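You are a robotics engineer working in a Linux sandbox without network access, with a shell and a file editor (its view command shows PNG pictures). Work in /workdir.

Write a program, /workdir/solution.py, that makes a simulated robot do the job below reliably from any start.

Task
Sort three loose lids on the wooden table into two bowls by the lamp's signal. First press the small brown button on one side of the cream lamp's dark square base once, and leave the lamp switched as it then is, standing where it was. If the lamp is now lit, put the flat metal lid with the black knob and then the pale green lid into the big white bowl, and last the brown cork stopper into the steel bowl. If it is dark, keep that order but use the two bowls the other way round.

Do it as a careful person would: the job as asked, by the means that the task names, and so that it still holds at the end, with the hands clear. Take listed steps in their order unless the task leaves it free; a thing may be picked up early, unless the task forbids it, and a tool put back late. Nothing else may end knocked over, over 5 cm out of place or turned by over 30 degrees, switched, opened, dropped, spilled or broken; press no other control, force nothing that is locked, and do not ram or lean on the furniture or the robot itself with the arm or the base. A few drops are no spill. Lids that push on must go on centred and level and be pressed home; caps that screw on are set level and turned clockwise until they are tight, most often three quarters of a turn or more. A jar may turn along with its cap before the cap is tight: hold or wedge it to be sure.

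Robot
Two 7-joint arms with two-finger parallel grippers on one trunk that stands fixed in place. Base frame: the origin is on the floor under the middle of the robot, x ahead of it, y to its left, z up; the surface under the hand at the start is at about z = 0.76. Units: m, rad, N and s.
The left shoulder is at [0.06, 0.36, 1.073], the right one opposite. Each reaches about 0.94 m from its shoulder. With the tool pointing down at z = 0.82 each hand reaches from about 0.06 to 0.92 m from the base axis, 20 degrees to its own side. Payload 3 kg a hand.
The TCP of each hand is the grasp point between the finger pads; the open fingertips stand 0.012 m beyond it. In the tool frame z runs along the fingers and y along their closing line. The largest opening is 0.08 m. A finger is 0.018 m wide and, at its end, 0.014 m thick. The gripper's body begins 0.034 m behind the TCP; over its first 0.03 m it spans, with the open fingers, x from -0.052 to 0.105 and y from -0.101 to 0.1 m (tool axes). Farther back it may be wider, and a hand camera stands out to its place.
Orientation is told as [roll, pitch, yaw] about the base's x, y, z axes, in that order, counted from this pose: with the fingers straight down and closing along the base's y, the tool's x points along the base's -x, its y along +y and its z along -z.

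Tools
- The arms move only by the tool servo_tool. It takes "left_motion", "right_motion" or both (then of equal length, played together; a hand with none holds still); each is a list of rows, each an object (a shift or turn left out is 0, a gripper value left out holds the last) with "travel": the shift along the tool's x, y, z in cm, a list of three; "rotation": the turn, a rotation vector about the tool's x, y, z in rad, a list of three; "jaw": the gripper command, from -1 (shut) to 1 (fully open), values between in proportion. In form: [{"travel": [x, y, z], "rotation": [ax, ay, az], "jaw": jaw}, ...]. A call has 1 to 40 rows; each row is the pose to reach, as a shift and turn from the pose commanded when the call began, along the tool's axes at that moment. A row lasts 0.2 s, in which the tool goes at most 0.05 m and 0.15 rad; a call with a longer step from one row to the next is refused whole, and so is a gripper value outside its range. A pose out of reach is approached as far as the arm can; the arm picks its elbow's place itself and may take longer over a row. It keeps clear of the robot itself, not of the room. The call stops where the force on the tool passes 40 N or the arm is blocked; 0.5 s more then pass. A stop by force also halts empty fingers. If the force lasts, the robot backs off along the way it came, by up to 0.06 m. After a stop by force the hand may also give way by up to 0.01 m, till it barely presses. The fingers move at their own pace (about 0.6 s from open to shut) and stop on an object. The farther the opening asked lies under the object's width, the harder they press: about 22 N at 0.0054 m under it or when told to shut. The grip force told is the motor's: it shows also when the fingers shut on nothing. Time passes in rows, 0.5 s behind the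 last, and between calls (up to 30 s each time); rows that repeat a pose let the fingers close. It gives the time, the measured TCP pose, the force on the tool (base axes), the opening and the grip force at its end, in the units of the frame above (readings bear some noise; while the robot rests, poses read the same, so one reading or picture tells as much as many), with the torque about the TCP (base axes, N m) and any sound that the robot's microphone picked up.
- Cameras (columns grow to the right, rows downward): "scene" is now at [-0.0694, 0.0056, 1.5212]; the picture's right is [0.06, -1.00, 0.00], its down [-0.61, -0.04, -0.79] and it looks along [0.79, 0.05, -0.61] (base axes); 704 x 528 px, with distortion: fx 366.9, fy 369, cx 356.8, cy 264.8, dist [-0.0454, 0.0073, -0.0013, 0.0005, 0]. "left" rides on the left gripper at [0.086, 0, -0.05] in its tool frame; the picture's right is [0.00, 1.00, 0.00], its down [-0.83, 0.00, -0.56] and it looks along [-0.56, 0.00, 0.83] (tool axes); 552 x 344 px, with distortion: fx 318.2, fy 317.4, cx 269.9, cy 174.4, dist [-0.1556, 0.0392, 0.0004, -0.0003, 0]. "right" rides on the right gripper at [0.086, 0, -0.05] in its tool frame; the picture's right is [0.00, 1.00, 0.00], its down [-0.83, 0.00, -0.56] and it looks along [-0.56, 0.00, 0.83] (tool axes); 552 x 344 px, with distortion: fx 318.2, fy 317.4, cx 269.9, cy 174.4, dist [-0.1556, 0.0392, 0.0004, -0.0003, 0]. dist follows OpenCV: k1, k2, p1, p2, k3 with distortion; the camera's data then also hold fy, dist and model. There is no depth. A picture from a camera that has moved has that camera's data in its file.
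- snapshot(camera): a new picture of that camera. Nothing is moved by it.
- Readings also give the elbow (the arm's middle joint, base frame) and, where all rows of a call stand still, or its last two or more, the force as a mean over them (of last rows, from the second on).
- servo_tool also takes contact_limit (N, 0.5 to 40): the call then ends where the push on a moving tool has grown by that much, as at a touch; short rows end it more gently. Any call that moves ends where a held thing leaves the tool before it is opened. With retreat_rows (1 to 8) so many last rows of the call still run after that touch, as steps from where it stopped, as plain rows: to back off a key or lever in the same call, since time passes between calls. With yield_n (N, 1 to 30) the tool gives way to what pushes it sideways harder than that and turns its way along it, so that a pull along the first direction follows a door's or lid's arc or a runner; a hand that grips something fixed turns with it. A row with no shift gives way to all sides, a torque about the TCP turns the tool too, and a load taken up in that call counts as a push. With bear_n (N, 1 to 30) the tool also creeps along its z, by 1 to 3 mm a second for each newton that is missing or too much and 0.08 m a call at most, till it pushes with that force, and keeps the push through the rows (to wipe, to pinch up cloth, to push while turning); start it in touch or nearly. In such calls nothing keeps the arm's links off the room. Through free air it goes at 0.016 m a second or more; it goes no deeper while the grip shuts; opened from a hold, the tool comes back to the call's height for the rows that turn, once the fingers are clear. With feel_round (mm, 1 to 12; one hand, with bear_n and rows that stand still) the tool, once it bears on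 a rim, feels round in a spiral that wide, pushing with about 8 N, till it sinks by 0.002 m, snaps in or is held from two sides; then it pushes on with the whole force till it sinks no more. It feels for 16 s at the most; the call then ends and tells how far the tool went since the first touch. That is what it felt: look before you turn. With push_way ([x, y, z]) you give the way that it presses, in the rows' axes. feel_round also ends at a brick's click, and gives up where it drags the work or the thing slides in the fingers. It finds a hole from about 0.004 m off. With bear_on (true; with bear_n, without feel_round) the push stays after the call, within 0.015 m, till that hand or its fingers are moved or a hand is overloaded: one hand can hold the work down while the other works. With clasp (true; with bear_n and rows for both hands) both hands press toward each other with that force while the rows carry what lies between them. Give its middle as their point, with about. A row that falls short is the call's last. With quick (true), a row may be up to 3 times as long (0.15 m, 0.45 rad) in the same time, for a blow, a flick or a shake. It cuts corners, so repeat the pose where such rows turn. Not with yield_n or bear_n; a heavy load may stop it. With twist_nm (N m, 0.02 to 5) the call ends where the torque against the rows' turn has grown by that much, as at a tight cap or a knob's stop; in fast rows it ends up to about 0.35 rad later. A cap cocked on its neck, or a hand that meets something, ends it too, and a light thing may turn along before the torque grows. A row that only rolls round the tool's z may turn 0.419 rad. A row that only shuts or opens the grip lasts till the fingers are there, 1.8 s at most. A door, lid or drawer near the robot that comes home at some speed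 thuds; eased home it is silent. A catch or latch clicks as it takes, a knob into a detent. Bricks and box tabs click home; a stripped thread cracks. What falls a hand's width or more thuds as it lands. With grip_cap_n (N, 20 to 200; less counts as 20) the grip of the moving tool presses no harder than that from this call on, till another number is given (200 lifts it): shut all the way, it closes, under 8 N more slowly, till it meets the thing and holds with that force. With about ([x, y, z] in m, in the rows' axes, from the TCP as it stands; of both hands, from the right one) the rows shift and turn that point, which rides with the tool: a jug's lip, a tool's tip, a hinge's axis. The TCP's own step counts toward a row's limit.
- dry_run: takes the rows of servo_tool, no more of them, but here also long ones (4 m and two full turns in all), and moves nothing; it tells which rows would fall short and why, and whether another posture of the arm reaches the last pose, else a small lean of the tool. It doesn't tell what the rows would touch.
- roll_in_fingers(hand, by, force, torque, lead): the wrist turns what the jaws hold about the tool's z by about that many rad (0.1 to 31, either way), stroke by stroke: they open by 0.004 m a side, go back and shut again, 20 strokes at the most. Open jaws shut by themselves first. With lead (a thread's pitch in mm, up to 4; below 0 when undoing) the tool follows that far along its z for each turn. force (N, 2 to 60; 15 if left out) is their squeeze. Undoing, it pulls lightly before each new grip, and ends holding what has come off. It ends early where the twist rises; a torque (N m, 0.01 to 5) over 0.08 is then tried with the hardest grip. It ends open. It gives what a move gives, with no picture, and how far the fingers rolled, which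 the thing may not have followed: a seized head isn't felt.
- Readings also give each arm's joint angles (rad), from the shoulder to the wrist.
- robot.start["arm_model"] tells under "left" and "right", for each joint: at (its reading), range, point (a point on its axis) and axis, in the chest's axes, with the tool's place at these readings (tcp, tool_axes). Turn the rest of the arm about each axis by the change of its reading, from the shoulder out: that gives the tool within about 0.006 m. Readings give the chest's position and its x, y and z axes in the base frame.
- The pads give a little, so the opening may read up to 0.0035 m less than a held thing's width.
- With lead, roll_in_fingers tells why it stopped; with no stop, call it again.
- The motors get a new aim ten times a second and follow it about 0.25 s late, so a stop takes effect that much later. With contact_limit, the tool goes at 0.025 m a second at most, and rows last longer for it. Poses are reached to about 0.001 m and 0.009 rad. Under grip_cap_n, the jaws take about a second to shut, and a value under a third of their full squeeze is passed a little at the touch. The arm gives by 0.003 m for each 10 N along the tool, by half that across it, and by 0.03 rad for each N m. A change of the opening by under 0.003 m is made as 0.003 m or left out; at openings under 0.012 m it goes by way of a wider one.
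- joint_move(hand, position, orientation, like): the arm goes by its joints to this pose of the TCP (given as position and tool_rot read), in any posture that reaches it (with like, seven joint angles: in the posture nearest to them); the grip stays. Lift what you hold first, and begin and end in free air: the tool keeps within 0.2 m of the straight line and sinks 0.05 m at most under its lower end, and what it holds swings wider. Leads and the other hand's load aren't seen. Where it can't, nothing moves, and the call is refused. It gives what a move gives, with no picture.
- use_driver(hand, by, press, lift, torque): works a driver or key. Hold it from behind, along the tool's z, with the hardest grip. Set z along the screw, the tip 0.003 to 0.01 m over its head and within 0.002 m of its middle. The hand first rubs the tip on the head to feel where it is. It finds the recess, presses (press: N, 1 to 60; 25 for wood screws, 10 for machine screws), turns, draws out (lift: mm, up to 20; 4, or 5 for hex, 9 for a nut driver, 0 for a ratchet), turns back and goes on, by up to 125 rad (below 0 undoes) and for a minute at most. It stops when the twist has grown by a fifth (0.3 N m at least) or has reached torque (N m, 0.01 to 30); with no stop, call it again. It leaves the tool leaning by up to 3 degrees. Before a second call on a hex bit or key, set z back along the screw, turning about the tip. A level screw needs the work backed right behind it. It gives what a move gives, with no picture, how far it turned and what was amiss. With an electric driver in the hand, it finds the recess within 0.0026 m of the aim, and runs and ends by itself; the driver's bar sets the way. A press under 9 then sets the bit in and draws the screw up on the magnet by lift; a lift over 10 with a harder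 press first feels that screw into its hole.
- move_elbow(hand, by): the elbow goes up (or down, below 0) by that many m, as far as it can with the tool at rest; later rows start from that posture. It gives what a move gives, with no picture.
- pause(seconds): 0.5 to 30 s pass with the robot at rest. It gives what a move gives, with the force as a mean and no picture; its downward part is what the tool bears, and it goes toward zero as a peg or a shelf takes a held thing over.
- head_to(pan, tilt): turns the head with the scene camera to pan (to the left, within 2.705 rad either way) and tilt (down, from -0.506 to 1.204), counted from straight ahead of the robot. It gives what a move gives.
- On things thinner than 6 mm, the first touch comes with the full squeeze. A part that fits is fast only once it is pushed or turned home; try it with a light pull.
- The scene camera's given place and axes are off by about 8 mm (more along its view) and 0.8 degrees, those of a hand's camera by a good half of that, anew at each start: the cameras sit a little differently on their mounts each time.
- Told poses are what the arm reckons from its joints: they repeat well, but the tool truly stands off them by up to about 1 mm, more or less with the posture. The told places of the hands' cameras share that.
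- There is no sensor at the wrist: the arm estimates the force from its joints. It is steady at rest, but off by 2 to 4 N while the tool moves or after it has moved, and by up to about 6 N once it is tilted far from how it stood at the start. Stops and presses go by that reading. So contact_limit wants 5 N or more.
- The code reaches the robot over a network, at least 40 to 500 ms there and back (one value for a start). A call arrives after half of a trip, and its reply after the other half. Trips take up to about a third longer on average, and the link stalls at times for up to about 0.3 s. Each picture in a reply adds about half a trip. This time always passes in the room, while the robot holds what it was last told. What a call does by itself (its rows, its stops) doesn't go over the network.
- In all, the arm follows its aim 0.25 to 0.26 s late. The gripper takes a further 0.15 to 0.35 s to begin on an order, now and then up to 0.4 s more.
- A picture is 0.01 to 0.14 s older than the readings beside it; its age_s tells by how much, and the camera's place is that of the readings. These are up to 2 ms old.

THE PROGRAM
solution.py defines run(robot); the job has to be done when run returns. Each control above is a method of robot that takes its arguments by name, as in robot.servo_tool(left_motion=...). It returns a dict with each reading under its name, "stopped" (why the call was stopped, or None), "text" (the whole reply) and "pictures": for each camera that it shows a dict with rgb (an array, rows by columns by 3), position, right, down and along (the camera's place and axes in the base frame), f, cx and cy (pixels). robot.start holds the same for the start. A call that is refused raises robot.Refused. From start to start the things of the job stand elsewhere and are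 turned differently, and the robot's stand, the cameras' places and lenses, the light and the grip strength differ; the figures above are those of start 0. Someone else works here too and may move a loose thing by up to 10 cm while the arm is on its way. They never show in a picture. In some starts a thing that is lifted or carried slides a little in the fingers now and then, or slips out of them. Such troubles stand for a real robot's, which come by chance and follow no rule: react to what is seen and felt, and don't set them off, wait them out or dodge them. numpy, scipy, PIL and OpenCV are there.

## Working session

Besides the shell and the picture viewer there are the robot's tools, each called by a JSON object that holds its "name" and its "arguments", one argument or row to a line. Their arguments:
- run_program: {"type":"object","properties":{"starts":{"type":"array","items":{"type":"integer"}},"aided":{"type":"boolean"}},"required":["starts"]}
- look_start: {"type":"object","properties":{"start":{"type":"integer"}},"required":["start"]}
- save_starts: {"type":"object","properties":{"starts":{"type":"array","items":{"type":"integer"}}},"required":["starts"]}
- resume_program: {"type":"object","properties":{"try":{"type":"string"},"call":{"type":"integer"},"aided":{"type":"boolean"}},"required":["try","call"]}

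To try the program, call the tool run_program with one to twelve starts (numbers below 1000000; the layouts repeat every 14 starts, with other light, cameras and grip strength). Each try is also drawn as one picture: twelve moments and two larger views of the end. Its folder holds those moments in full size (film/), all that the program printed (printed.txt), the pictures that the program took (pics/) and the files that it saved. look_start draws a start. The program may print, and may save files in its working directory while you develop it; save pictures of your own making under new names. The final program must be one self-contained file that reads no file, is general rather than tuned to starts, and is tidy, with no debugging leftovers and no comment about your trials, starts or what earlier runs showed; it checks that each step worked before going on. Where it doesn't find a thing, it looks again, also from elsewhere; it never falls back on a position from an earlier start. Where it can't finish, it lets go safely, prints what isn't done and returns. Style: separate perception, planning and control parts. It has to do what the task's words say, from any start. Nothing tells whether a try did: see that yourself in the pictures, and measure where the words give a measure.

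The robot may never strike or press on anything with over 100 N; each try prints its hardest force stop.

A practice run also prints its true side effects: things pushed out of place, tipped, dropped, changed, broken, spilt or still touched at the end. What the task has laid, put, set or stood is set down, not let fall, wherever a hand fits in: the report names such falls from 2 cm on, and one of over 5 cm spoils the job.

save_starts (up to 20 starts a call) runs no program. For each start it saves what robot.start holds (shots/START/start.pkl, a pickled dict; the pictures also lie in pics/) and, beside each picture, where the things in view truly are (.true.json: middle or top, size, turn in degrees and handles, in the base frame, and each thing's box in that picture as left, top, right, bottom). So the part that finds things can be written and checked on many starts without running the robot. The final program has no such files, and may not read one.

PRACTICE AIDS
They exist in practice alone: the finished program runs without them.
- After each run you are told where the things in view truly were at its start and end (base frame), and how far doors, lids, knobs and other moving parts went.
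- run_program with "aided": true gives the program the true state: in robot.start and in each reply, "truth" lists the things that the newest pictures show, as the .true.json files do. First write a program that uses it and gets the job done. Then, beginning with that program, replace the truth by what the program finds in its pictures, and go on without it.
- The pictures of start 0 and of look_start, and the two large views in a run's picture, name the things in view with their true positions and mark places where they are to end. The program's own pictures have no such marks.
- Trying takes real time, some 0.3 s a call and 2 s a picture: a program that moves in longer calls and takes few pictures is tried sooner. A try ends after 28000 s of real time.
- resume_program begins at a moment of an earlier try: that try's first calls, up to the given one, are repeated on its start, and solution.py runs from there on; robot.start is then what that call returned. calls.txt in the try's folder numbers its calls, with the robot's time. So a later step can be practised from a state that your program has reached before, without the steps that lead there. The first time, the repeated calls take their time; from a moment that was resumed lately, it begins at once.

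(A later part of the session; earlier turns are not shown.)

```bash
cd /workdir; cat dev/p2b.py dev/p3.py
```

```text
# ---------------------------------------------------------------- the lamp

def frame_edges(middle, normal, half_width, half_height, counts):
    """Points and tangents along the sides of an upright rectangle."""
    along = np.cross(UP, normal)
    points, tangents = [], []
    for way, length, offset, count in ((along, half_width, UP * half_height, counts[0]),
                                       (UP, half_height, along * half_width, counts[1])):
        for side in (-1, 1):
            steps = np.linspace(-0.85, 0.85, count)[:, None]
            points.append(middle + side * offset + steps * length * way)
            tangents.append(np.tile(way, (count, 1)))
    return np.vstack(points), np.vstack(tangents)


def base_match(view, base, shifts, blur_size):
    """How well the base, moved by each shift, lies on the picture's edges."""
    eye = view.position - base.foot
    points, tangents = [], []
    for normal in base.normals:
        middle = base.side_middle(normal) - base.foot - BASE_ROUNDING * normal
        edge, ways = frame_edges(middle, normal, BASE_HALF - 0.4 * BASE_ROUNDING,
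                                 BASE_HEIGHT / 2, (16, 12))
        before_shade = (edge[:, 2] > 0.99 * BASE_HEIGHT) & (edge[:, :2] @ eye[:2] > 0)
        shown = (eye @ normal > BASE_HALF) | before_shade
        points.append(edge[shown])
        tangents.append(ways[shown])
    return view.edge_support(base.foot + shifts, np.vstack(points), np.vstack(tangents),
                             blur_size / view.pixel_size(base.foot))[0]


def find_base(view, around, reach):
    """The lamp's base within reach of a place, or None."""
    shifts = lattice(span(reach, 0.004), span(reach, 0.004), [0.0])
    headings = np.radians(np.arange(0, 90, 3))
    scores = np.array([base_match(view, Base(around, heading), shifts, 0.003)
                       for heading in headings])
    turn, shift = np.unravel_index(np.argmax(scores), scores.shape)
    best = np.append(around + shifts[shift], headings[turn])
    for blur_size in (0.002, 0.0005):
        best, score = climb(
            lambda x, size=blur_size: base_match(view, Base(x[:3], x[3]), NO_SHIFT, size)[0],
            best, (0.0015, 0.0015, 0.0015, 0.02))
    return Base(np.append(best[:2], TABLE), best[3]) if score > 0.55 else None


def find_button(view, base, normal):
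    """The middle of the button's face on this side of the base, or None."""
    spots = lattice(span(BASE_HALF - 0.012, 0.0005), span(BASE_HEIGHT / 2 - 0.012, 0.0005))
    spots = base.side_middle(normal) + BUTTON_PROUD * normal + spots @ [np.cross(UP, normal), UP]
    points, tangents = frame_edges(np.zeros(3), normal, BUTTON_HALF, BUTTON_HALF, (7, 7))
    sides = np.array([view.edge_support(spots, *side, 1.0)[0]
                      for side in zip(np.split(points, 4), np.split(tangents, 4))])
    scores = (sides.mean(0) + sides.min(0)) / 2
    best = np.argmax(scores)
    rival = scores[np.linalg.norm(spots - spots[best], axis=1) > BUTTON_HALF].max()
    return spots[best] if scores[best] > max(0.3, 1.25 * rival) else None


def is_lit(view, shade):
    """A lit shade's wall shows lighter than its top, which lets no light through."""
    front = heading_of(view.position - shade.foot)
    wall = np.array([shade.on_axis(height) + SHADE.radius * level(front + turn)
                     for height in (0.10, 0.15, 0.20) for turn in (-0.7, 0.0, 0.7)])
    top = shade.ring(SHADE.radius / 2, SHADE.height)
    return bool(np.median(view.lightness(wall)) - np.median(view.lightness(top)) > 0.05)


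# ---------------------------------------------------------------- the rest of the table

def open_ground(view, things):
    """A mask of where the picture shows bare wood or one of the given things."""
    lightness, warmth, greenness = cv2.split(view.tinted)
    contrast = cv2.morphologyEx(lightness, cv2.MORPH_GRADIENT, np.ones((3, 3)))
    mask = np.uint8((abs(warmth - 1.3) < 0.7) & (abs(greenness + 0.02) < 0.09) & (contrast < 0.22))
    for thing in things:
        if view.sees(thing.hull).any():
            corners = cv2.convexHull(np.int32(view.project(thing.hull)).T.copy())
            cv2.fillConvexPoly(mask, corners, 1)
            cv2.polylines(mask, [corners], True, 1, 14)
    return cv2.erode(mask * view.clear, cv2.getStructuringElement(cv2.MORPH_ELLIPSE, (17, 17)))


# ======================================================================
# Planning
# ======================================================================

TRAVEL_HEIGHT = 0.33        # the whole hand passes over the lamp
CLEAR_HEIGHT = 0.24         # below this the hand goes straight up and down
CLUTTER_HEIGHT = 0.11       # things without a model are taken to be this tall
EASY_REACH, FULL_REACH = 0.700, 0.716      # from shoulder to wrist
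LEANS = np.radians([0, 8, 16, -8, -16, -24, -30, -36, -42, -48])     # below 0: camera uppermost
MOST_FALL = 0.035


def box(low, high, step):
    return lattice(*(np.linspace(a, b, int(np.ceil((b - a) / step)) + 1)
                     for a, b in zip(low, high)))


CAMERA_PLACE = np.array([0.086, 0.0, -0.05])
HAND_BODY = np.vstack([
    box((-0.020, -0.100, -0.034), (0.020, 0.100, -0.034), 0.008),
    box((-0.028, -0.100, -0.110), (0.028, 0.100, -0.060), 0.030),
    box((-0.052, -0.017, -0.045), (-0.020, 0.017, -0.045), 0.008),
    box((-0.040, -0.040, -0.240), (0.040, 0.040, -0.120), 0.040),
    [(x, y, z) for y in (-0.013, 0.0, 0.013)
     for x, z in ((0.076, -0.056), (0.086, -0.049), (0.096, -0.042), (0.104, -0.053),
                  (0.113, -0.065))]])
FOREARM = box((-0.05, -0.09, -0.05), (0.22, 0.09, -0.05), 0.045)


def finger_points(opening):
    finger = box((-0.009, opening / 2, -0.012), (0.009, opening / 2 + 0.015, 0.012), 0.012)
    return np.vstack([finger, finger * (1, -1, 1)])


@dataclass
class Scene:
    """What is known of the table: the things of the job, and pictures of its open ground."""

    things: dict = field(default_factory=dict)
    base: Base = None
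    ground: list = field(default_factory=list)

    def gaps(self, points, leave_out=()):
        """Each point's distance from the nearest known thing."""
        gaps = [gaps_to(thing, points) for shape, thing in self.things.items()
                if shape not in leave_out]
        if self.base:
            beyond = np.maximum((points - self.base.foot) @ np.transpose(self.base.normals)
                                - BASE_HALF, 0)
            above = np.maximum(points[..., 2] - TABLE - BASE_HEIGHT, 0)
            gaps.append(np.hypot(np.linalg.norm(beyond, axis=-1), above))
        return np.min(gaps, axis=0)

    def seen_open(self, points):
        """Whether some picture shows open ground at or behind each point."""
        return np.any([sample(mask, *view.project(points)) > 0.5 for view, mask in self.ground], 0)

    @cached_property
    def table_front(self):
        spots = table_spots(0.02)
        return spots[self.seen_open(spots), 0].min(initial=WORK_AREA[0][1])

    def doubt(self, points):
        """How many of the points might lie in some unknown thing."""
        low = (points[:, 2] < TABLE + CLUTTER_HEIGHT) & (points[:, 0] > self.table_front)
        return np.count_nonzero(low & ~self.seen_open(points))

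    def contents(self, bowl):
        return [shape for shape in LIDS if bowl.holds(self.things[shape])]

    def seat_in(self, bowl, shape):
        """Where a lid's foot comes to rest in a bowl, on top of what is in it."""
        below = [other.height for other in self.contents(bowl) if other is not shape]
        return bowl.on_axis(bowl.shape.floor + min(below, default=0.0))


def table_spots(step):
    return lattice(*(np.arange(low, high, step) for low, high in WORK_AREA), [TABLE])


def gaps_to(thing, points):
    """Each point's distance from a thing, taken as an upright cylinder, hollow for a bowl."""
    shape = thing.shape
    hull = np.vstack([thing.hull, thing.on_axis(shape.height)])
    out = flat_distance(points, thing.middle)
    beside = out - flat_distance(hull, thing.middle).max()
    if shape.floor:
        inner = np.interp(points[..., 2] - TABLE, (0, shape.height),
                          (shape.rings[1][0], shape.radius - 0.008))
        beside = np.maximum(beside, inner - out)
    return np.hypot(np.maximum(beside, 0), np.maximum(points[..., 2] - hull[:, 2].max(), 0))


# ---------------------------------------------------------------- reach

def shoulder(hand):
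    return np.array([0.06, 0.36 * SIDE[hand], 1.073])


def bearing(hand, point):
    return heading_of(point - shoulder(hand))


def nearest_hand(point):
    return "left" if point[1] > 0 else "right"


def wrist(hand, pose):
    fingers = pose.axes[:, 2]
    flange = pose.at - 0.207 * fingers
    inward = np.cross(fingers, np.cross(shoulder(hand) - flange, fingers))
    return flange + 0.088 * inward / np.linalg.norm(inward)


def stretch(hand, pose):
    return np.linalg.norm(wrist(hand, pose) - shoulder(hand))


def within_reach(hand, pose):
    """High poses are free to move, so they never stretch the arm fully."""
    high = pose.at[2] > TABLE + CLEAR_HEIGHT + 0.01
    return stretch(hand, pose) < (EASY_REACH if high else FULL_REACH)


def arm_points(hand, pose):
    """Points on the hand's body and on the underside of the forearm at its lowest."""
    inward = -level(bearing(hand, pose.at))
    axes = np.array([inward, np.cross(UP, inward), UP])
    return np.vstack([pose.place(HAND_BODY), wrist(hand, pose) + FOREARM @ axes])


def drawn_in(hand, pose):
    """The pose, moved toward the shoulder as far as it has to be."""
    for step in np.arange(0, 1, 0.005):
        nearer = pose.shifted(-step * level(bearing(hand, pose.at)))
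        if within_reach(hand, nearer):
            break
    return nearer


def wrist_yaw(hand, point, yaw):
    """The yaw, give or take whole turns, that is nearest to the middle of the wrist's range."""
    return wrapped(yaw, bearing(hand, point) - 0.78 * SIDE[hand])


def strain(hand, pose):
    """How awkward a working pose is for the arm; infinite where it can't come down to it."""
    outward = bearing(hand, pose.at)
    spin, lean = pose.yaw - outward, np.linalg.norm(pose.lean)
    if (abs(spin + 0.78 * SIDE[hand]) > 2.65 or pose.lean @ level(outward) < 0.6 * lean
            or not within_reach(hand, pose)
            or not within_reach(hand, pose.at_height(CLEAR_HEIGHT))):
        return np.inf
    return 0.5 * lean + 0.05 * abs(spin) + 30 * max(0.0, stretch(hand, pose) - EASY_REACH)


def crowding(scene, points, leave_out):
    """A cost for coming near other things; infinite for touching a known one."""
    gap = scene.gaps(points, leave_out).min()
    if gap < 0.006:
        return np.inf
    return 50 * max(0.0, 0.025 - gap) + 0.15 * np.log1p(scene.doubt(points))


def cheapest(options):
    """The (cost, plan) of least finite cost, else (inf, None)."""
    return min([(np.inf, None), *options], key=lambda option: option[0])


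# ---------------------------------------------------------------- looking

def rest_pose(hand):
    return Pose(np.array([0.30, 0.62 * SIDE[hand], TABLE + TRAVEL_HEIGHT + 0.01]))


def overlook(hand, point, back=0.08, turn=0.0):
    """A high pose from which the hand's camera has the point in view."""
    yaw = bearing(hand, point) - turn * SIDE[hand]
    return drawn_in(hand, Pose(point - back * level(yaw), yaw).at_height(TRAVEL_HEIGHT))


def survey_rounds():
    """Rows of (hand, pose) that show the work area, each row from other places."""
    for x, ys in ((0.52, (-0.52, -0.28, -0.04, 0.18)), (0.70, (0.40, 0.10, -0.20, -0.55)),
                  (0.42, (-0.65, -0.35, 0.05, 0.35))):
        points = [np.array([x, y, TABLE + TRAVEL_HEIGHT]) for y in ys]
        yield [(nearest_hand(point), Pose(point)) for point in points]


def side_look(base, normal):
    """A pose from which the hand's camera faces one side of the lamp's base."""
    return Pose(base.side_middle(normal) + 0.115 * normal + 0.10 * UP,
                heading_of(-normal), -0.45 * normal)


def in_sight(scene, pose, lid):
    """Whether no known thing stands between the hand's camera and the lid."""
    eye = pose.place(CAMERA_PLACE)
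    rim = lid.ring(0.5 * lid.shape.radius, lid.shape.rings[0][1], 6)
    rays = eye + np.linspace(0, 1, 16)[:, None, None] * (rim - eye)
    return scene.gaps(rays, (lid.shape,)).min() > 0


# ---------------------------------------------------------------- pressing

@dataclass
class Press:
    """The pose in which one finger's corner just touches the button, and the way out."""

    touch: Pose
    normal: np.ndarray

    def off(self, out, up=0.0):
        return self.touch.shifted(out * self.normal + up * UP)


def plan_press(scene, hand, button, normal):
    """The roomiest way to put a fingertip on the button, or None.

    The hand is swung so that its other finger and its body stay off the lamp.
    """
    options = []
    for finger, swing, lean in itertools.product((-1, 1), (0.17, 0.26, 0.35), (0.54, 0.58)):
        yaw = heading_of(-normal) - finger * swing
        pose = Pose(button, yaw, lean * level(yaw))
        press = Press(pose.shifted(button - pose.place((-0.009, 0.053 * finger, 0.012))), normal)
        if within_reach(hand, press.off(-0.01)):
            swept = np.vstack([arm_points(hand, press.off(out)) for out in (-0.002, 0.05)])
            options.append((crowding(scene, swept, ()) + swing, press))
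    return cheapest(options)[1]


# ---------------------------------------------------------------- moving lids

@dataclass
class Grasp:
    """How a hand takes a lid as it lies."""

    hand: str
    lid: Thing
    pose: Pose
    width: float

    @property
    def in_hand(self):
        """The lid's hull in the tool's axes."""
        return (self.lid.hull - self.pose.at) @ self.pose.axes

    def over(self, seat, yaw):
        """The hand's pose at this yaw with the lid resting on the seat."""
        turn = Rotation.from_rotvec((yaw - self.pose.yaw) * UP)
        return Pose(seat + turn.apply(self.pose.at - self.lid.foot), yaw,
                    turn.apply(self.pose.lean))


def all_yaws(hand, point):
    return wrist_yaw(hand, point, bearing(hand, point) + np.radians(np.arange(0, 360, 12)))


def plan_grasp(scene, hand, lid, lean):
    """The cheapest grasp of the lid's knob with this hand and lean, as (cost, grasp)."""
    shape, options = lid.shape, []
    tips_below = 0.012 * np.cos(lean) + 0.009 * abs(np.sin(lean))
    fingers = finger_points(shape.knob_width + 0.022)
    for yaw in all_yaws(hand, lid.foot):
        pose = Pose(lid.on_axis(shape.knob_grip) + tips_below * UP, yaw, lean * level(yaw))
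        cost = strain(hand, pose)
        if np.isfinite(cost):
            points = np.vstack([arm_points(hand, pose), pose.place(fingers)])
            cost += crowding(scene, points, (shape,))
            cost += 0.6 * (not in_sight(scene, pose.shifted(0.02 * UP), lid))
            options.append((cost, Grasp(hand, lid, pose, shape.knob_width)))
    return cheapest(options)


def plan_release(scene, grasp, seat, bowl=None):
    """The cheapest pose in which to let go of the lid on a seat, as (cost, pose).

    In a bowl the hand goes as deep as its body, which is wider than the rim, allows.
    """
    options = []
    falls = np.arange(0, MOST_FALL, 0.001)
    leave_out = (grasp.lid.shape, bowl and bowl.shape)
    for yaw in all_yaws(grasp.hand, seat):
        pose = grasp.over(seat, yaw)
        cost = strain(grasp.hand, pose) + 0.05 * abs(yaw - grasp.pose.yaw)
        if np.isfinite(cost) and bowl:
            gaps = gaps_to(bowl, pose.place(HAND_BODY) + falls[:, None, None] * UP).min(1)
            fall = min(falls[gaps > 0.0025], default=MOST_FALL)
            pose = pose.shifted(fall * UP)
            cost += 150 * fall if fall < MOST_FALL else np.inf
        if np.isfinite(cost):
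            options.append((cost + crowding(scene, arm_points(grasp.hand, pose), leave_out), pose))
    return cheapest(options)


def plan_move(scene, lid, seat, bowl=None):
    """The grasp with which one hand best brings the lid to the seat, or None."""
    options = []
    for hand, lean in itertools.product(SIDE, LEANS):
        cost, grasp = plan_grasp(scene, hand, lid, lean)
        if grasp:
            options.append((cost + plan_release(scene, grasp, seat, bowl)[0], grasp))
    return cheapest(options)[1]


def free_spots(scene, shape, near):
    """Places on the bare table with room for a lid and a hand, the nearest first."""
    spots = table_spots(0.04)
    spots = spots[scene.gaps(spots, (shape,)) > shape.radius + 0.03]
    patch = np.vstack([radius * spokes(UP, 12) for radius in (0.02, 0.055)])
    return [spot for spot in spots[np.argsort(flat_distance(spots, near))]
            if not scene.doubt(spot + patch)]


def plan_transfer(scene, lid, bowl):
    """A grasp, and a place to hand the lid over at if no hand reaches both it and the bowl."""
    seat = scene.seat_in(bowl, lid.shape)
    grasp = plan_move(scene, lid, seat, bowl)
    if grasp:
        return grasp, None
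    between_arms = np.array([WORK_AREA[0][0], (lid.foot[1] + seat[1]) / 4, TABLE])
    for spot in free_spots(scene, lid.shape, between_arms)[:16:2]:
        grasp = plan_move(scene, lid, spot)
        if grasp and plan_move(scene, Thing(lid.shape, spot), seat, bowl):
            return grasp, spot
    return None, None


def plan_carry(scene, grasp, start, end):
    """Poses that take the held lid from above start to above end, clear of what is between."""
    count = int(max(flat_distance(start.at, end.at) / 0.025, abs(end.yaw - start.yaw) / 0.12)) + 2
    poses = [start.toward(end, part).at_height(grasp.pose.at[2] - grasp.lid.foot[2])
             for part in np.linspace(0, 1, count)]

    def least_lift(pose):
        lid, body = pose.place(grasp.in_hand), arm_points(grasp.hand, pose)
        for lift in np.arange(0.03, TRAVEL_HEIGHT - 0.05, 0.01):
            if (scene.gaps(lid + lift * UP, (grasp.lid.shape,)).min() > 0.012
                    and scene.gaps(body + lift * UP, (grasp.lid.shape,)).min() > 0.005
                    and not scene.doubt(np.vstack([lid, body]) + lift * UP)):
                break
        return lift + 0.015

    lifts = [least_lift(pose) for pose in poses]
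    return [pose.shifted(max(lifts[:k + 2]) * UP) for k, pose in enumerate(poses)]
```

```bash
cd /workdir; cat dev/p4.py; cat dev/tail.py; cat dev/rep.sh
```

```text
# ======================================================================
# Control
# ======================================================================

ATTEMPTS = 8
TOUCH = 7.0                 # the push at which a guarded move ends


class Setback(Exception):
    """A step did not work out."""


class OutOfReach(Setback):
    """The arm did not get to a pose."""


class Stopped(Setback):
    """A move ended at a touch, or because the hand lost what it held."""


class Link:
    """The robot's controls, with its latest readings and the clicks heard so far."""

    def __init__(self, robot):
        self.robot = robot
        self.readings = robot.start
        self.clicks = 0

    def call(self, control, **arguments):
        try:
            reply = getattr(self.robot, control)(**arguments)
        except self.robot.Refused as refusal:
            raise Setback(f"{control} was refused: {refusal}") from refusal
        self.clicks += str(reply.get("heard")).count("click")
        if "left_position" in reply:
            self.readings = reply
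        return reply

    def picture(self, camera):
        return self.call("snapshot", camera=camera)["pictures"][camera]


class Arm:
    """One arm with its gripper and camera."""

    def __init__(self, link, hand):
        self.link, self.hand = link, hand
        self.first_picture = link.robot.start["pictures"][hand]
        self.camera = HandCamera(self.first_picture, self.pose)
        self.rest_joints = None

    def reading(self, name):
        return np.array(self.link.readings[f"{self.hand}_{name}"], float)

    @property
    def opening(self):
        return float(self.reading("gripper_width"))

    @property
    def pose(self):
        at = self.reading("position")
        axes = Rotation.from_euler("xyz", self.reading("tool_rot")).as_matrix() @ FINGERS_DOWN
        aside = axes[:, 2] * (1, 1, 0)
        lean = aside / np.sinc(np.arccos(np.clip(-axes[2, 2], -1, 1)) / np.pi)
        turn = Pose(at, 0.0, lean).axes.T @ axes
        roll, bend, spin = self.reading("joint angles")[4:]
        rough_yaw = bearing(self.hand, at) + SIDE[self.hand] * (spin + roll * np.cos(bend))
        return Pose(at, wrapped(-heading_of(turn[:, 0]), rough_yaw), lean)

    def play(self, rows, opening=None, touch=None):
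        if opening is not None:
            jaw = float(np.clip(2 * opening / FULL_OPENING - 1, -1, 1))
            rows = [{**row, "jaw": jaw} for row in rows]
        limit = {"contact_limit": touch} if touch else {}
        return self.link.call("servo_tool", **{f"{self.hand}_motion": rows}, **limit)["stopped"]

    def move(self, *way, pace=0.04, opening=None, touch=None):
        """Go through the poses, by at most pace in a row, and check the arrival."""
        poses = [self.pose]
        for goal in way:
            last = poses[-1]
            turn = np.hypot(goal.yaw - last.yaw, np.linalg.norm(goal.lean - last.lean))
            count = int(max(np.linalg.norm(goal.at - last.at) / pace, turn / 0.122)) + 1
            poses += [last.toward(goal, (k + 1) / count) for k in range(count)]
        poses = poses[1:] + [way[-1]]
        for first in range(0, len(poses), 40):
            now = self.pose
            rows = [{"travel": (100 * (pose.at - now.at) @ now.axes).tolist(),
                     "rotation": Rotation.from_matrix(now.axes.T @ pose.axes).as_rotvec().tolist()}
                    for pose in poses[first:first + 40]]
            stopped = self.play(rows, opening, touch)
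            if stopped:
                raise Stopped(f"the {self.hand} arm was stopped: {stopped}")
        now = self.pose
        if np.linalg.norm(now.at - way[-1].at) > 0.005 or abs(now.axes - way[-1].axes).max() > 0.05:
            raise OutOfReach(f"the {self.hand} arm fell short of its pose")

    def feel_toward(self, goal, pace):
        """Go toward the goal till a touch; one that is not felt a second time was noise."""
        for _ in range(2):
            with contextlib.suppress(Stopped):
                self.move(goal, pace=pace, touch=TOUCH)
                return True
        return False

    def set_opening(self, opening):
        self.play([{}, {}], opening)

    def rise(self):
        """Go straight up from among the things."""
        pose = self.pose
        if pose.at[2] < TABLE + CLEAR_HEIGHT - 0.01:
            self.move(drawn_in(self.hand, pose.at_height(CLEAR_HEIGHT)), pace=0.025)

    def cross_over(self, goal):
        """Bring the empty hand to the goal, by a way above everything on the table."""
        self.rise()
        high = [drawn_in(self.hand, pose.at_height(TRAVEL_HEIGHT)) for pose in (self.pose, goal)]
        way = [drawn_in(self.hand, high[0].toward(high[1], part)) for part in np.linspace(0, 1, 4)]
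        if goal.at[2] < TABLE + CLEAR_HEIGHT:
            way.append(drawn_in(self.hand, goal.at_height(CLEAR_HEIGHT)))
        self.move(*way, goal, opening=FULL_OPENING)

    def rest(self):
        """Go to the rest pose, and there unwind the joints if the arm has changed its posture."""
        if np.linalg.norm(self.pose.at - rest_pose(self.hand).at) > 0.02:
            self.cross_over(rest_pose(self.hand))
        joints = self.reading("joint angles")
        if self.rest_joints is None:
            self.rest_joints = joints
        if abs(joints - self.rest_joints).max() > 0.9:
            with contextlib.suppress(Setback):
                self.link.call("joint_move", hand=self.hand, like=self.rest_joints.tolist(),
                               position=rest_pose(self.hand).at.tolist(), orientation=[0, 0, 0])

    def travel(self, goal):
        """Cross over to the goal; where the arm's posture is in the way, do so by way of rest."""
        try:
            self.cross_over(goal)
        except OutOfReach:
            self.rest()
            self.cross_over(goal)

    def look(self, held=None):
        """A view from the hand's camera; held is the hull of what hides part of it."""
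        return self.camera.view(self.link.picture(self.hand), self.opening, held)

    def holds(self, grasp):
        return self.opening > 0.4 * grasp.width and self.reading("finger_force") > 5


class Senses:
    """Moves the cameras about, one arm at a time, and keeps the scene up to date."""

    def __init__(self, link):
        self.link = link
        self.arms = {hand: Arm(link, hand) for hand in SIDE}
        self.scene = Scene()

    def rest(self, hands=tuple(SIDE)):
        for hand in hands:
            self.arms[hand].rest()

    def arm_alone(self, hand):
        """This arm, with the other one out of its way."""
        self.rest([other for other in SIDE if other != hand])
        return self.arms[hand]

    def look_from(self, hand, pose):
        arm = self.arm_alone(hand)
        arm.travel(pose)
        return arm.look()

    def looks_at(self, point):
        """Views of a place from one direction after another."""
        out = [hand for hand, arm in self.arms.items() if flat_distance(arm.pose.at, point) < 0.3]
        hand = out[0] if out else nearest_hand(point)
        for back, turn in ((0.04, 0.0), (0.10, 0.9)):
            yield self.look_from(hand, overlook(hand, point, back, turn))

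    def calibrate(self):
        self.rest()
        for hand, arm in self.arms.items():
            pictures = [arm.first_picture, self.link.picture(hand)]
            if not arm.camera.calibrate(pictures, arm.opening):
                print(f"The {hand} camera does not show its fingers; its told place is used.")

    def survey(self, shapes):
        """Search the work area for these shapes; tell those that were not found."""
        missing = list(shapes)
        for stations in survey_rounds():
            views = [self.look_from(hand, drawn_in(hand, pose)) for hand, pose in stations]
            for shape in tuple(missing):
                thing = find_standing(views, shape)
                if thing:
                    self.scene.things[shape] = thing
                    missing.remove(shape)
            low = [thing for thing in self.scene.things.values() if thing.shape is not SHADE]
            self.scene.ground += [(view, open_ground(view, low)) for view in views]
            if not missing:
                break
        return missing

    def update(self, view, shape, least_move=0.0):
        """Note where the view shows a thing that was seen before; tell whether it does."""
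        old = self.scene.things[shape]
        if shape in BOWLS:
            new = tracked(view, old, 0.015) or best_fit([view], [old], 0.13)
        else:
            new = None
            for bowl in map(self.scene.things.get, BOWLS):
                if not new and flat_distance(bowl.foot, old.middle) < 0.2:
                    new = find_in_bowl([view], shape, bowl)
            guess = Thing(shape, np.append(old.middle[:2], TABLE))
            new = new or best_fit([view], [guess], 0.14)
        if new and flat_distance(new.middle, old.middle) >= least_move:
            self.scene.things[shape] = new
        return bool(new)

    def locate(self, shape):
        """Take a fresh look at a thing and its neighbours; tell whether it was found."""
        for view in self.looks_at(self.scene.things[shape].middle):
            for other in BOWLS + LIDS:
                if other is not shape and view.sees(self.scene.things[other].hull).mean() > 0.9:
                    self.update(view, other, least_move=0.02)
            if self.update(view, shape):
                return True
        return not self.survey([shape])

    def read_lamp(self):
        """The shade as the head's camera sees it, and whether it is lit."""
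        self.rest()
        for pan, tilt in ((0.1, 0.70), (0.5, 0.62), (-0.4, 0.62)):
            self.link.call("head_to", pan=pan, tilt=tilt)
            view = View(self.link.picture("scene"))
            shade = find_standing([view], SHADE)
            if shade:
                return shade, is_lit(view, shade)
        raise Setback("the lamp was not found")

    def note_base(self, view, reach):
        base = find_base(view, self.scene.things[SHADE].foot, reach)
        if base:
            self.scene.base = base
            self.scene.things[SHADE] = Thing(SHADE, base.foot)
        return base

    def locate_button(self):
        """The hand that looks at the button, the button's place, and the way it faces."""
        foot = self.scene.things[SHADE].foot
        hand = nearest_hand(foot)
        if not any(self.note_base(self.look_from(hand, overlook(hand, foot, 0.23, turn)), 0.12)
                   for turn in (0.0, 0.5, -0.5)):
            raise Setback("the lamp's base was not found")
        for side in sorted(self.scene.base.normals, key=lambda normal: normal[0])[:3]:
            pose = side_look(self.scene.base, side)
            for hand in sorted(SIDE, key=lambda hand: hand != nearest_hand(foot)):
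                if (side @ level(bearing(hand, pose.at)) < 0.3 and within_reach(hand, pose)
                        and self.scene.gaps(pose.place(HAND_BODY)).min() > 0.015):
                    view = self.look_from(hand, pose)
                    base = self.note_base(view, 0.02)
                    normal = base and max(base.normals, key=side.dot)
                    button = base and find_button(view, base, normal)
                    if button is not None:
                        return hand, button, normal
        raise Setback("the lamp's button was not found")


class Job:
    """The steps of the task, each checked before the next begins."""

    def __init__(self, robot):
        self.link = Link(robot)
        self.senses = Senses(self.link)
        self.scene = self.senses.scene
        self.grasp = None
        self.to_do = ["press the lamp's button"] + [f"sort the {lid.name}" for lid in LIDS]

    def do(self):
        self.senses.calibrate()
        self.scene.things[SHADE], was_lit = self.senses.read_lamp()
        missing = self.senses.survey(BOWLS + LIDS)
        if missing:
            raise Setback("not found: " + ", ".join(shape.name for shape in missing))
        lit = self.switch_lamp(was_lit)
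        print("The lamp is now", "lit." if lit else "dark.")
        self.to_do.pop(0)
        first, last = BOWLS if lit else BOWLS[::-1]
        for shape, bowl in zip(LIDS, (first, first, last)):
            self.put_into(shape, bowl)
            self.to_do.pop(0)

    # ------------------------------------------------------------ the lamp

    def switch_lamp(self, was_lit):
        """Press the button once and tell whether the lamp is then lit."""
        earlier_clicks = self.link.clicks
        for depth, pace in ((0.004, 0.0025), (0.006, 0.005), (0.008, 0.010)):
            try:
                self.press(*self.senses.locate_button(), depth, pace)
            except Setback as setback:
                print(f"Pressing the button: {setback}.")
            lit = self.senses.read_lamp()[1]
            if lit != was_lit or (self.link.clicks - earlier_clicks) % 2:
                return lit
        raise Setback("the button did not switch the lamp")

    def press(self, hand, button, normal, depth, pace):
        """Push the button in and let it out in one stroke.

        The lamp is light: a pause would let it creep away from the finger and
        free the button, and the stroke slants down to keep it from sliding.
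        """
        arm = self.senses.arm_alone(hand)
        press = plan_press(self.scene, hand, button, normal)
        if not press:
            raise Setback("the hand has no room at the button")
        arm.move(press.off(0.07, 0.10), press.off(0.05, 0.035), pace=0.02)
        seen = find_button(arm.look(), self.scene.base, normal)
        if seen is None or np.linalg.norm(seen - button) > 0.006:
            raise Setback("the button is not where it was")
        press.touch = press.touch.shifted(seen - button)
        ready, home = press.off(0.004, 0.0045), press.off(-depth, -0.003)
        try:
            arm.move(press.off(0.02, 0.0045), ready, pace=0.005)
            arm.move(home, home, ready, pace=pace)
        finally:
            arm.move(press.off(0.02), press.off(0.05, 0.035), press.off(0.07, 0.10), pace=0.02)

    # ------------------------------------------------------------ the lids

    def put_into(self, shape, bowl):
        """Bring a lid into a bowl, and go on till a picture shows it there."""
        things, let_go = self.scene.things, False
        if not self.scene.contents(things[bowl]) and not self.senses.locate(bowl):
            raise Setback(f"the {bowl.name} was not found again")
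        for attempt in range(ATTEMPTS + 1):
            if not self.senses.locate(shape):
                if not let_go:
                    raise Setback(f"the {shape.name} was not found again")
                print(f"The {shape.name} was let go in the {bowl.name}, but no picture shows it.")
                return
            if things[bowl].holds(things[shape]):
                print(f"The {shape.name} is in the {bowl.name}.")
                return
            if attempt == ATTEMPTS:
                break
            grasp, spot = plan_transfer(self.scene, things[shape], things[bowl])
            if not grasp:
                raise Setback(f"no hand can bring the {shape.name} to the {bowl.name}")
            try:
                let_go = False
                self.pick_up(grasp)
                if spot is None:
                    self.set_in(bowl)
                    let_go = True
                else:
                    self.set_on([spot])
            except Setback as setback:
                print(f"Moving the {shape.name}: {setback}.")
                self.free_hand()
        raise Setback(f"the {shape.name} did not get into the {bowl.name}")

    def pick_up(self, grasp):
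        """Come down on the lid in stages, following it in the picture, and grip it."""
        arm = self.senses.arm_alone(grasp.hand)
        arm.travel(grasp.pose.at_height(CLEAR_HEIGHT))
        heights = [0.09, 0.02]
        for _ in range(6):
            above = grasp.pose.shifted(heights[0] * UP)
            arm.move(above, pace=0.02, opening=grasp.width + 0.022)
            shift = np.zeros(3)
            if in_sight(self.scene, above, grasp.lid):
                lid = tracked(arm.look(), grasp.lid, 0.015)
                if not lid:
                    raise Setback("it is no longer where it was")
                shift = lid.foot - grasp.lid.foot
                grasp = replace(grasp, lid=lid, pose=grasp.pose.shifted(shift))
            if len(heights) > 1:
                heights.pop(0)
            elif np.linalg.norm(shift) < 0.003:
                break
        arm.move(grasp.pose.shifted(0.016 * UP), grasp.pose, pace=0.004, touch=TOUCH)
        arm.set_opening(0.0)
        if abs(arm.opening - grasp.width) > 0.005:
            width = arm.opening
            arm.set_opening(grasp.width + 0.022)
            raise Setback(f"the fingers shut to {width:.3f} m, not on its knob")
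        self.grasp = grasp

    def carry(self, end):
        """Lift the held lid and bring it above the pose."""
        arm = self.senses.arms[self.grasp.hand]
        way = plan_carry(self.scene, self.grasp, arm.pose, end)
        arm.move(*(drawn_in(arm.hand, pose) for pose in way), pace=0.027)
        if not arm.holds(self.grasp):
            raise Setback("it left the fingers")

    def set_in(self, bowl_shape):
        """Carry the held lid over the bowl, check the bowl's place, and set the lid into it."""
        grasp, things = self.grasp, self.scene.things
        arm = self.senses.arms[grasp.hand]
        for _ in range(3):
            bowl = things[bowl_shape]
            seat = self.scene.seat_in(bowl, grasp.lid.shape)
            release = plan_release(self.scene, grasp, seat, bowl)[1]
            if not release:
                break
            self.carry(release)
            seen = tracked(arm.look(grasp.in_hand), bowl, 0.015)
            if seen:
                things[bowl_shape] = seen
                self.lower(release.shifted(seen.foot - bowl.foot))
                return
            arm.rise()
            if not self.senses.update(arm.look(grasp.in_hand), bowl_shape):
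                break
        self.free_hand()
        self.senses.locate(bowl_shape)
        raise Setback(f"the {bowl_shape.name} is no longer where it was")

    def set_on(self, spots):
        """Set the held lid on the first of these places that the hand can get to."""
        for spot in spots:
            release = plan_release(self.scene, self.grasp, spot)[1]
            if release:
                self.carry(release)
                self.lower(release)
                return
        raise Setback("there is no free place to set it down")

    def lower(self, release):
        """Go down till the lid rests or the hand can go no deeper, and let go."""
        arm = self.senses.arms[self.grasp.hand]
        arm.move(replace(release, at=np.append(release.at[:2], arm.pose.at[2])))
        if arm.feel_toward(release.shifted(0.012 * UP), 0.005):
            with contextlib.suppress(Stopped):
                arm.move(release, pace=0.0015, touch=TOUCH)
        if not arm.holds(self.grasp):
            raise Setback("it left the fingers")
        if arm.pose.at[2] > release.at[2] + 0.025:
            raise Setback("something is in the way of setting it down")
        self.let_go()

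    def let_go(self):
        grasp, self.grasp = self.grasp, None
        arm = self.senses.arms[grasp.hand]
        shape = grasp.lid.shape
        self.scene.things[shape] = Thing(shape, np.append(arm.pose.at[:2], TABLE))
        arm.set_opening(grasp.width + 0.014)
        arm.move(arm.pose.shifted(0.03 * UP), pace=0.01)
        arm.rise()

    def free_hand(self):
        """If a lid is still held, set it on the table."""
        if self.grasp and self.senses.arms[self.grasp.hand].holds(self.grasp):
            try:
                self.set_on(free_spots(self.scene, self.grasp.lid.shape, self.grasp.lid.foot))
            except Setback as setback:
                print(f"Putting the lid back: {setback}.")
        if self.grasp:
            arm = self.senses.arms[self.grasp.hand]
            if arm.holds(self.grasp):
                arm.feel_toward(arm.pose.at_height(0.02), 0.004)
            self.let_go()

    def withdraw(self):
        for step in (self.free_hand, self.senses.rest):
            try:
                step()
            except Setback as setback:
                print(f"Withdrawing: {setback}.")


def run(robot):
    job = Job(robot)
    try:
        job.do()
    except Setback as setback:
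        print(f"Giving up: {setback}.")
    finally:
        job.withdraw()
    print("Not done: " + "; ".join(job.to_do) + "." if job.to_do else "The job is done.")


# ---- development logging
import builtins, pickle, sys, time
_LOG=open('log.txt','w'); _SH=[]; _T={}
def _log(*a): builtins.print(*a,file=_LOG,flush=True)
def print(*a): builtins.print(*a); _log('PRINT',*a)
def _stack():
    f=sys._getframe(2); n=[]
    while f and f.f_code.co_name not in('do','run'): n.append(f.f_code.co_name); f=f.f_back
    return '/'.join(x for x in n[::-1] if x not in('call','play','try_move','move','picture','look','<listcomp>','<genexpr>','put_into','w','cross_over','feel_toward'))
_call=Link.call
def call(self,control,**kw):
    try: r=_call(self,control,**kw)
    except Setback as e: _log('REFUSED',e); raise
    t=r.get('truth') or []; t=t if isinstance(t,list) else t['things']
    for o in t:
        old=_T.get(o['name'])
        if old and o['name'] not in('lime half','bird chilli') and 'cup' not in o['name'] and np.linalg.norm(np.subtract(old['centre'],o['centre']))>0.0015: _log('   TRUE moved',o['name'],old['centre'],'->',o['centre'],'tilt',o.get('tilt'))
        _T[o['name']]=o
    if control=='snapshot':
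        c=kw['camera']; _SH.append(dict(tag=_stack(),cam=c,pic=r['pictures'][c],all=dict(_T),read={k:v for k,v in self.readings.items() if k not in('pictures','truth','text')})); _log('SNAP',len(_SH)-1,c,_stack())
    if r.get('heard'): _log('   HEARD',r['heard'])
    if control in('servo_tool','joint_move'):
        h=kw.get('hand') or ('left' if 'left_motion' in kw else 'right')
        if control=='joint_move': _log('JOINT_MOVE')
        _log(h[0],'t',r['time'],_stack(),np.round(r[h+'_position'],4).tolist(),r[h+'_wrist_force'],r[h+'_gripper_width'],r[h+'_finger_force'],'q',np.round(r[h+'_joint angles'],1).tolist(),'STOP '+r['stopped'][:150] if r['stopped'] else '')
    return r
Link.call=call
def _show(x):
    if isinstance(x,Thing): return f'{x.shape.name} {np.round(x.foot,4).tolist()} tilt {np.degrees(np.arccos(min(1,x.axis[2]))):.0f} score {x.score:.2f}'
    if isinstance(x,Pose): return f'at {np.round(x.at,4).tolist()} yaw {np.degrees(x.yaw):.0f} lean {np.degrees(x.lean@level(x.yaw)):.0f}'
    if isinstance(x,Grasp): return x.hand+' '+_show(x.pose)
    if isinstance(x,Press): return _show(x.touch)
    if isinstance(x,tuple): return ' | '.join(map(_show,x))
    if isinstance(x,list): return str([round(float(p.at[2]-TABLE),2) for p in x])
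    return str(np.round(x,4) if isinstance(x,(np.ndarray,float)) else x)
def _wrap(n):
    f=globals()[n]
    def w(*a,**k):
        t=time.process_time(); r=f(*a,**k)
        if sys._getframe(1).f_code.co_name!='plan_move': _log('  ',n,sys._getframe(1).f_code.co_name,_show(r),'cpu %.1f'%(time.process_time()-t))
        return r
    globals()[n]=w
for _n in 'best_fit tracked find_base find_button is_lit plan_press plan_transfer plan_release plan_carry'.split(): _wrap(_n)
_run=run; _init=Job.__init__; _J=[]
def _jinit(s,r): _init(s,r); _J.append(s)
Job.__init__=_jinit
def run(robot):
    try: _run(robot)
    finally: pickle.dump(dict(shots=_SH,cams={h:vars(a.camera) for h,a in _J[0].senses.arms.items()}),open('rec.pkl','wb'))
_oor=OutOfReach.__init__
def _oinit(s,*a): _log('SHORT',*a); _oor(s,*a)
OutOfReach.__init__=_oinit
#!/bin/bash
cd /workdir/runs; for d in $1_*; do grep -H -E "STOP|SHORT|REFUSED|HEARD [^c]|HEARD click." $d/log.txt | sed 's/.log.txt//' | cut -c1-${2:-260}; done; echo clicks $(grep -c "HEARD click" $1_*/log.txt | cut -d: -f2); echo jointmoves $(grep -c JOINT_MOVE $1_*/log.txt | cut -d: -f2); echo surveys $(grep -c "SNAP.*survey" $1_*/log.txt | cut -d: -f2)
```

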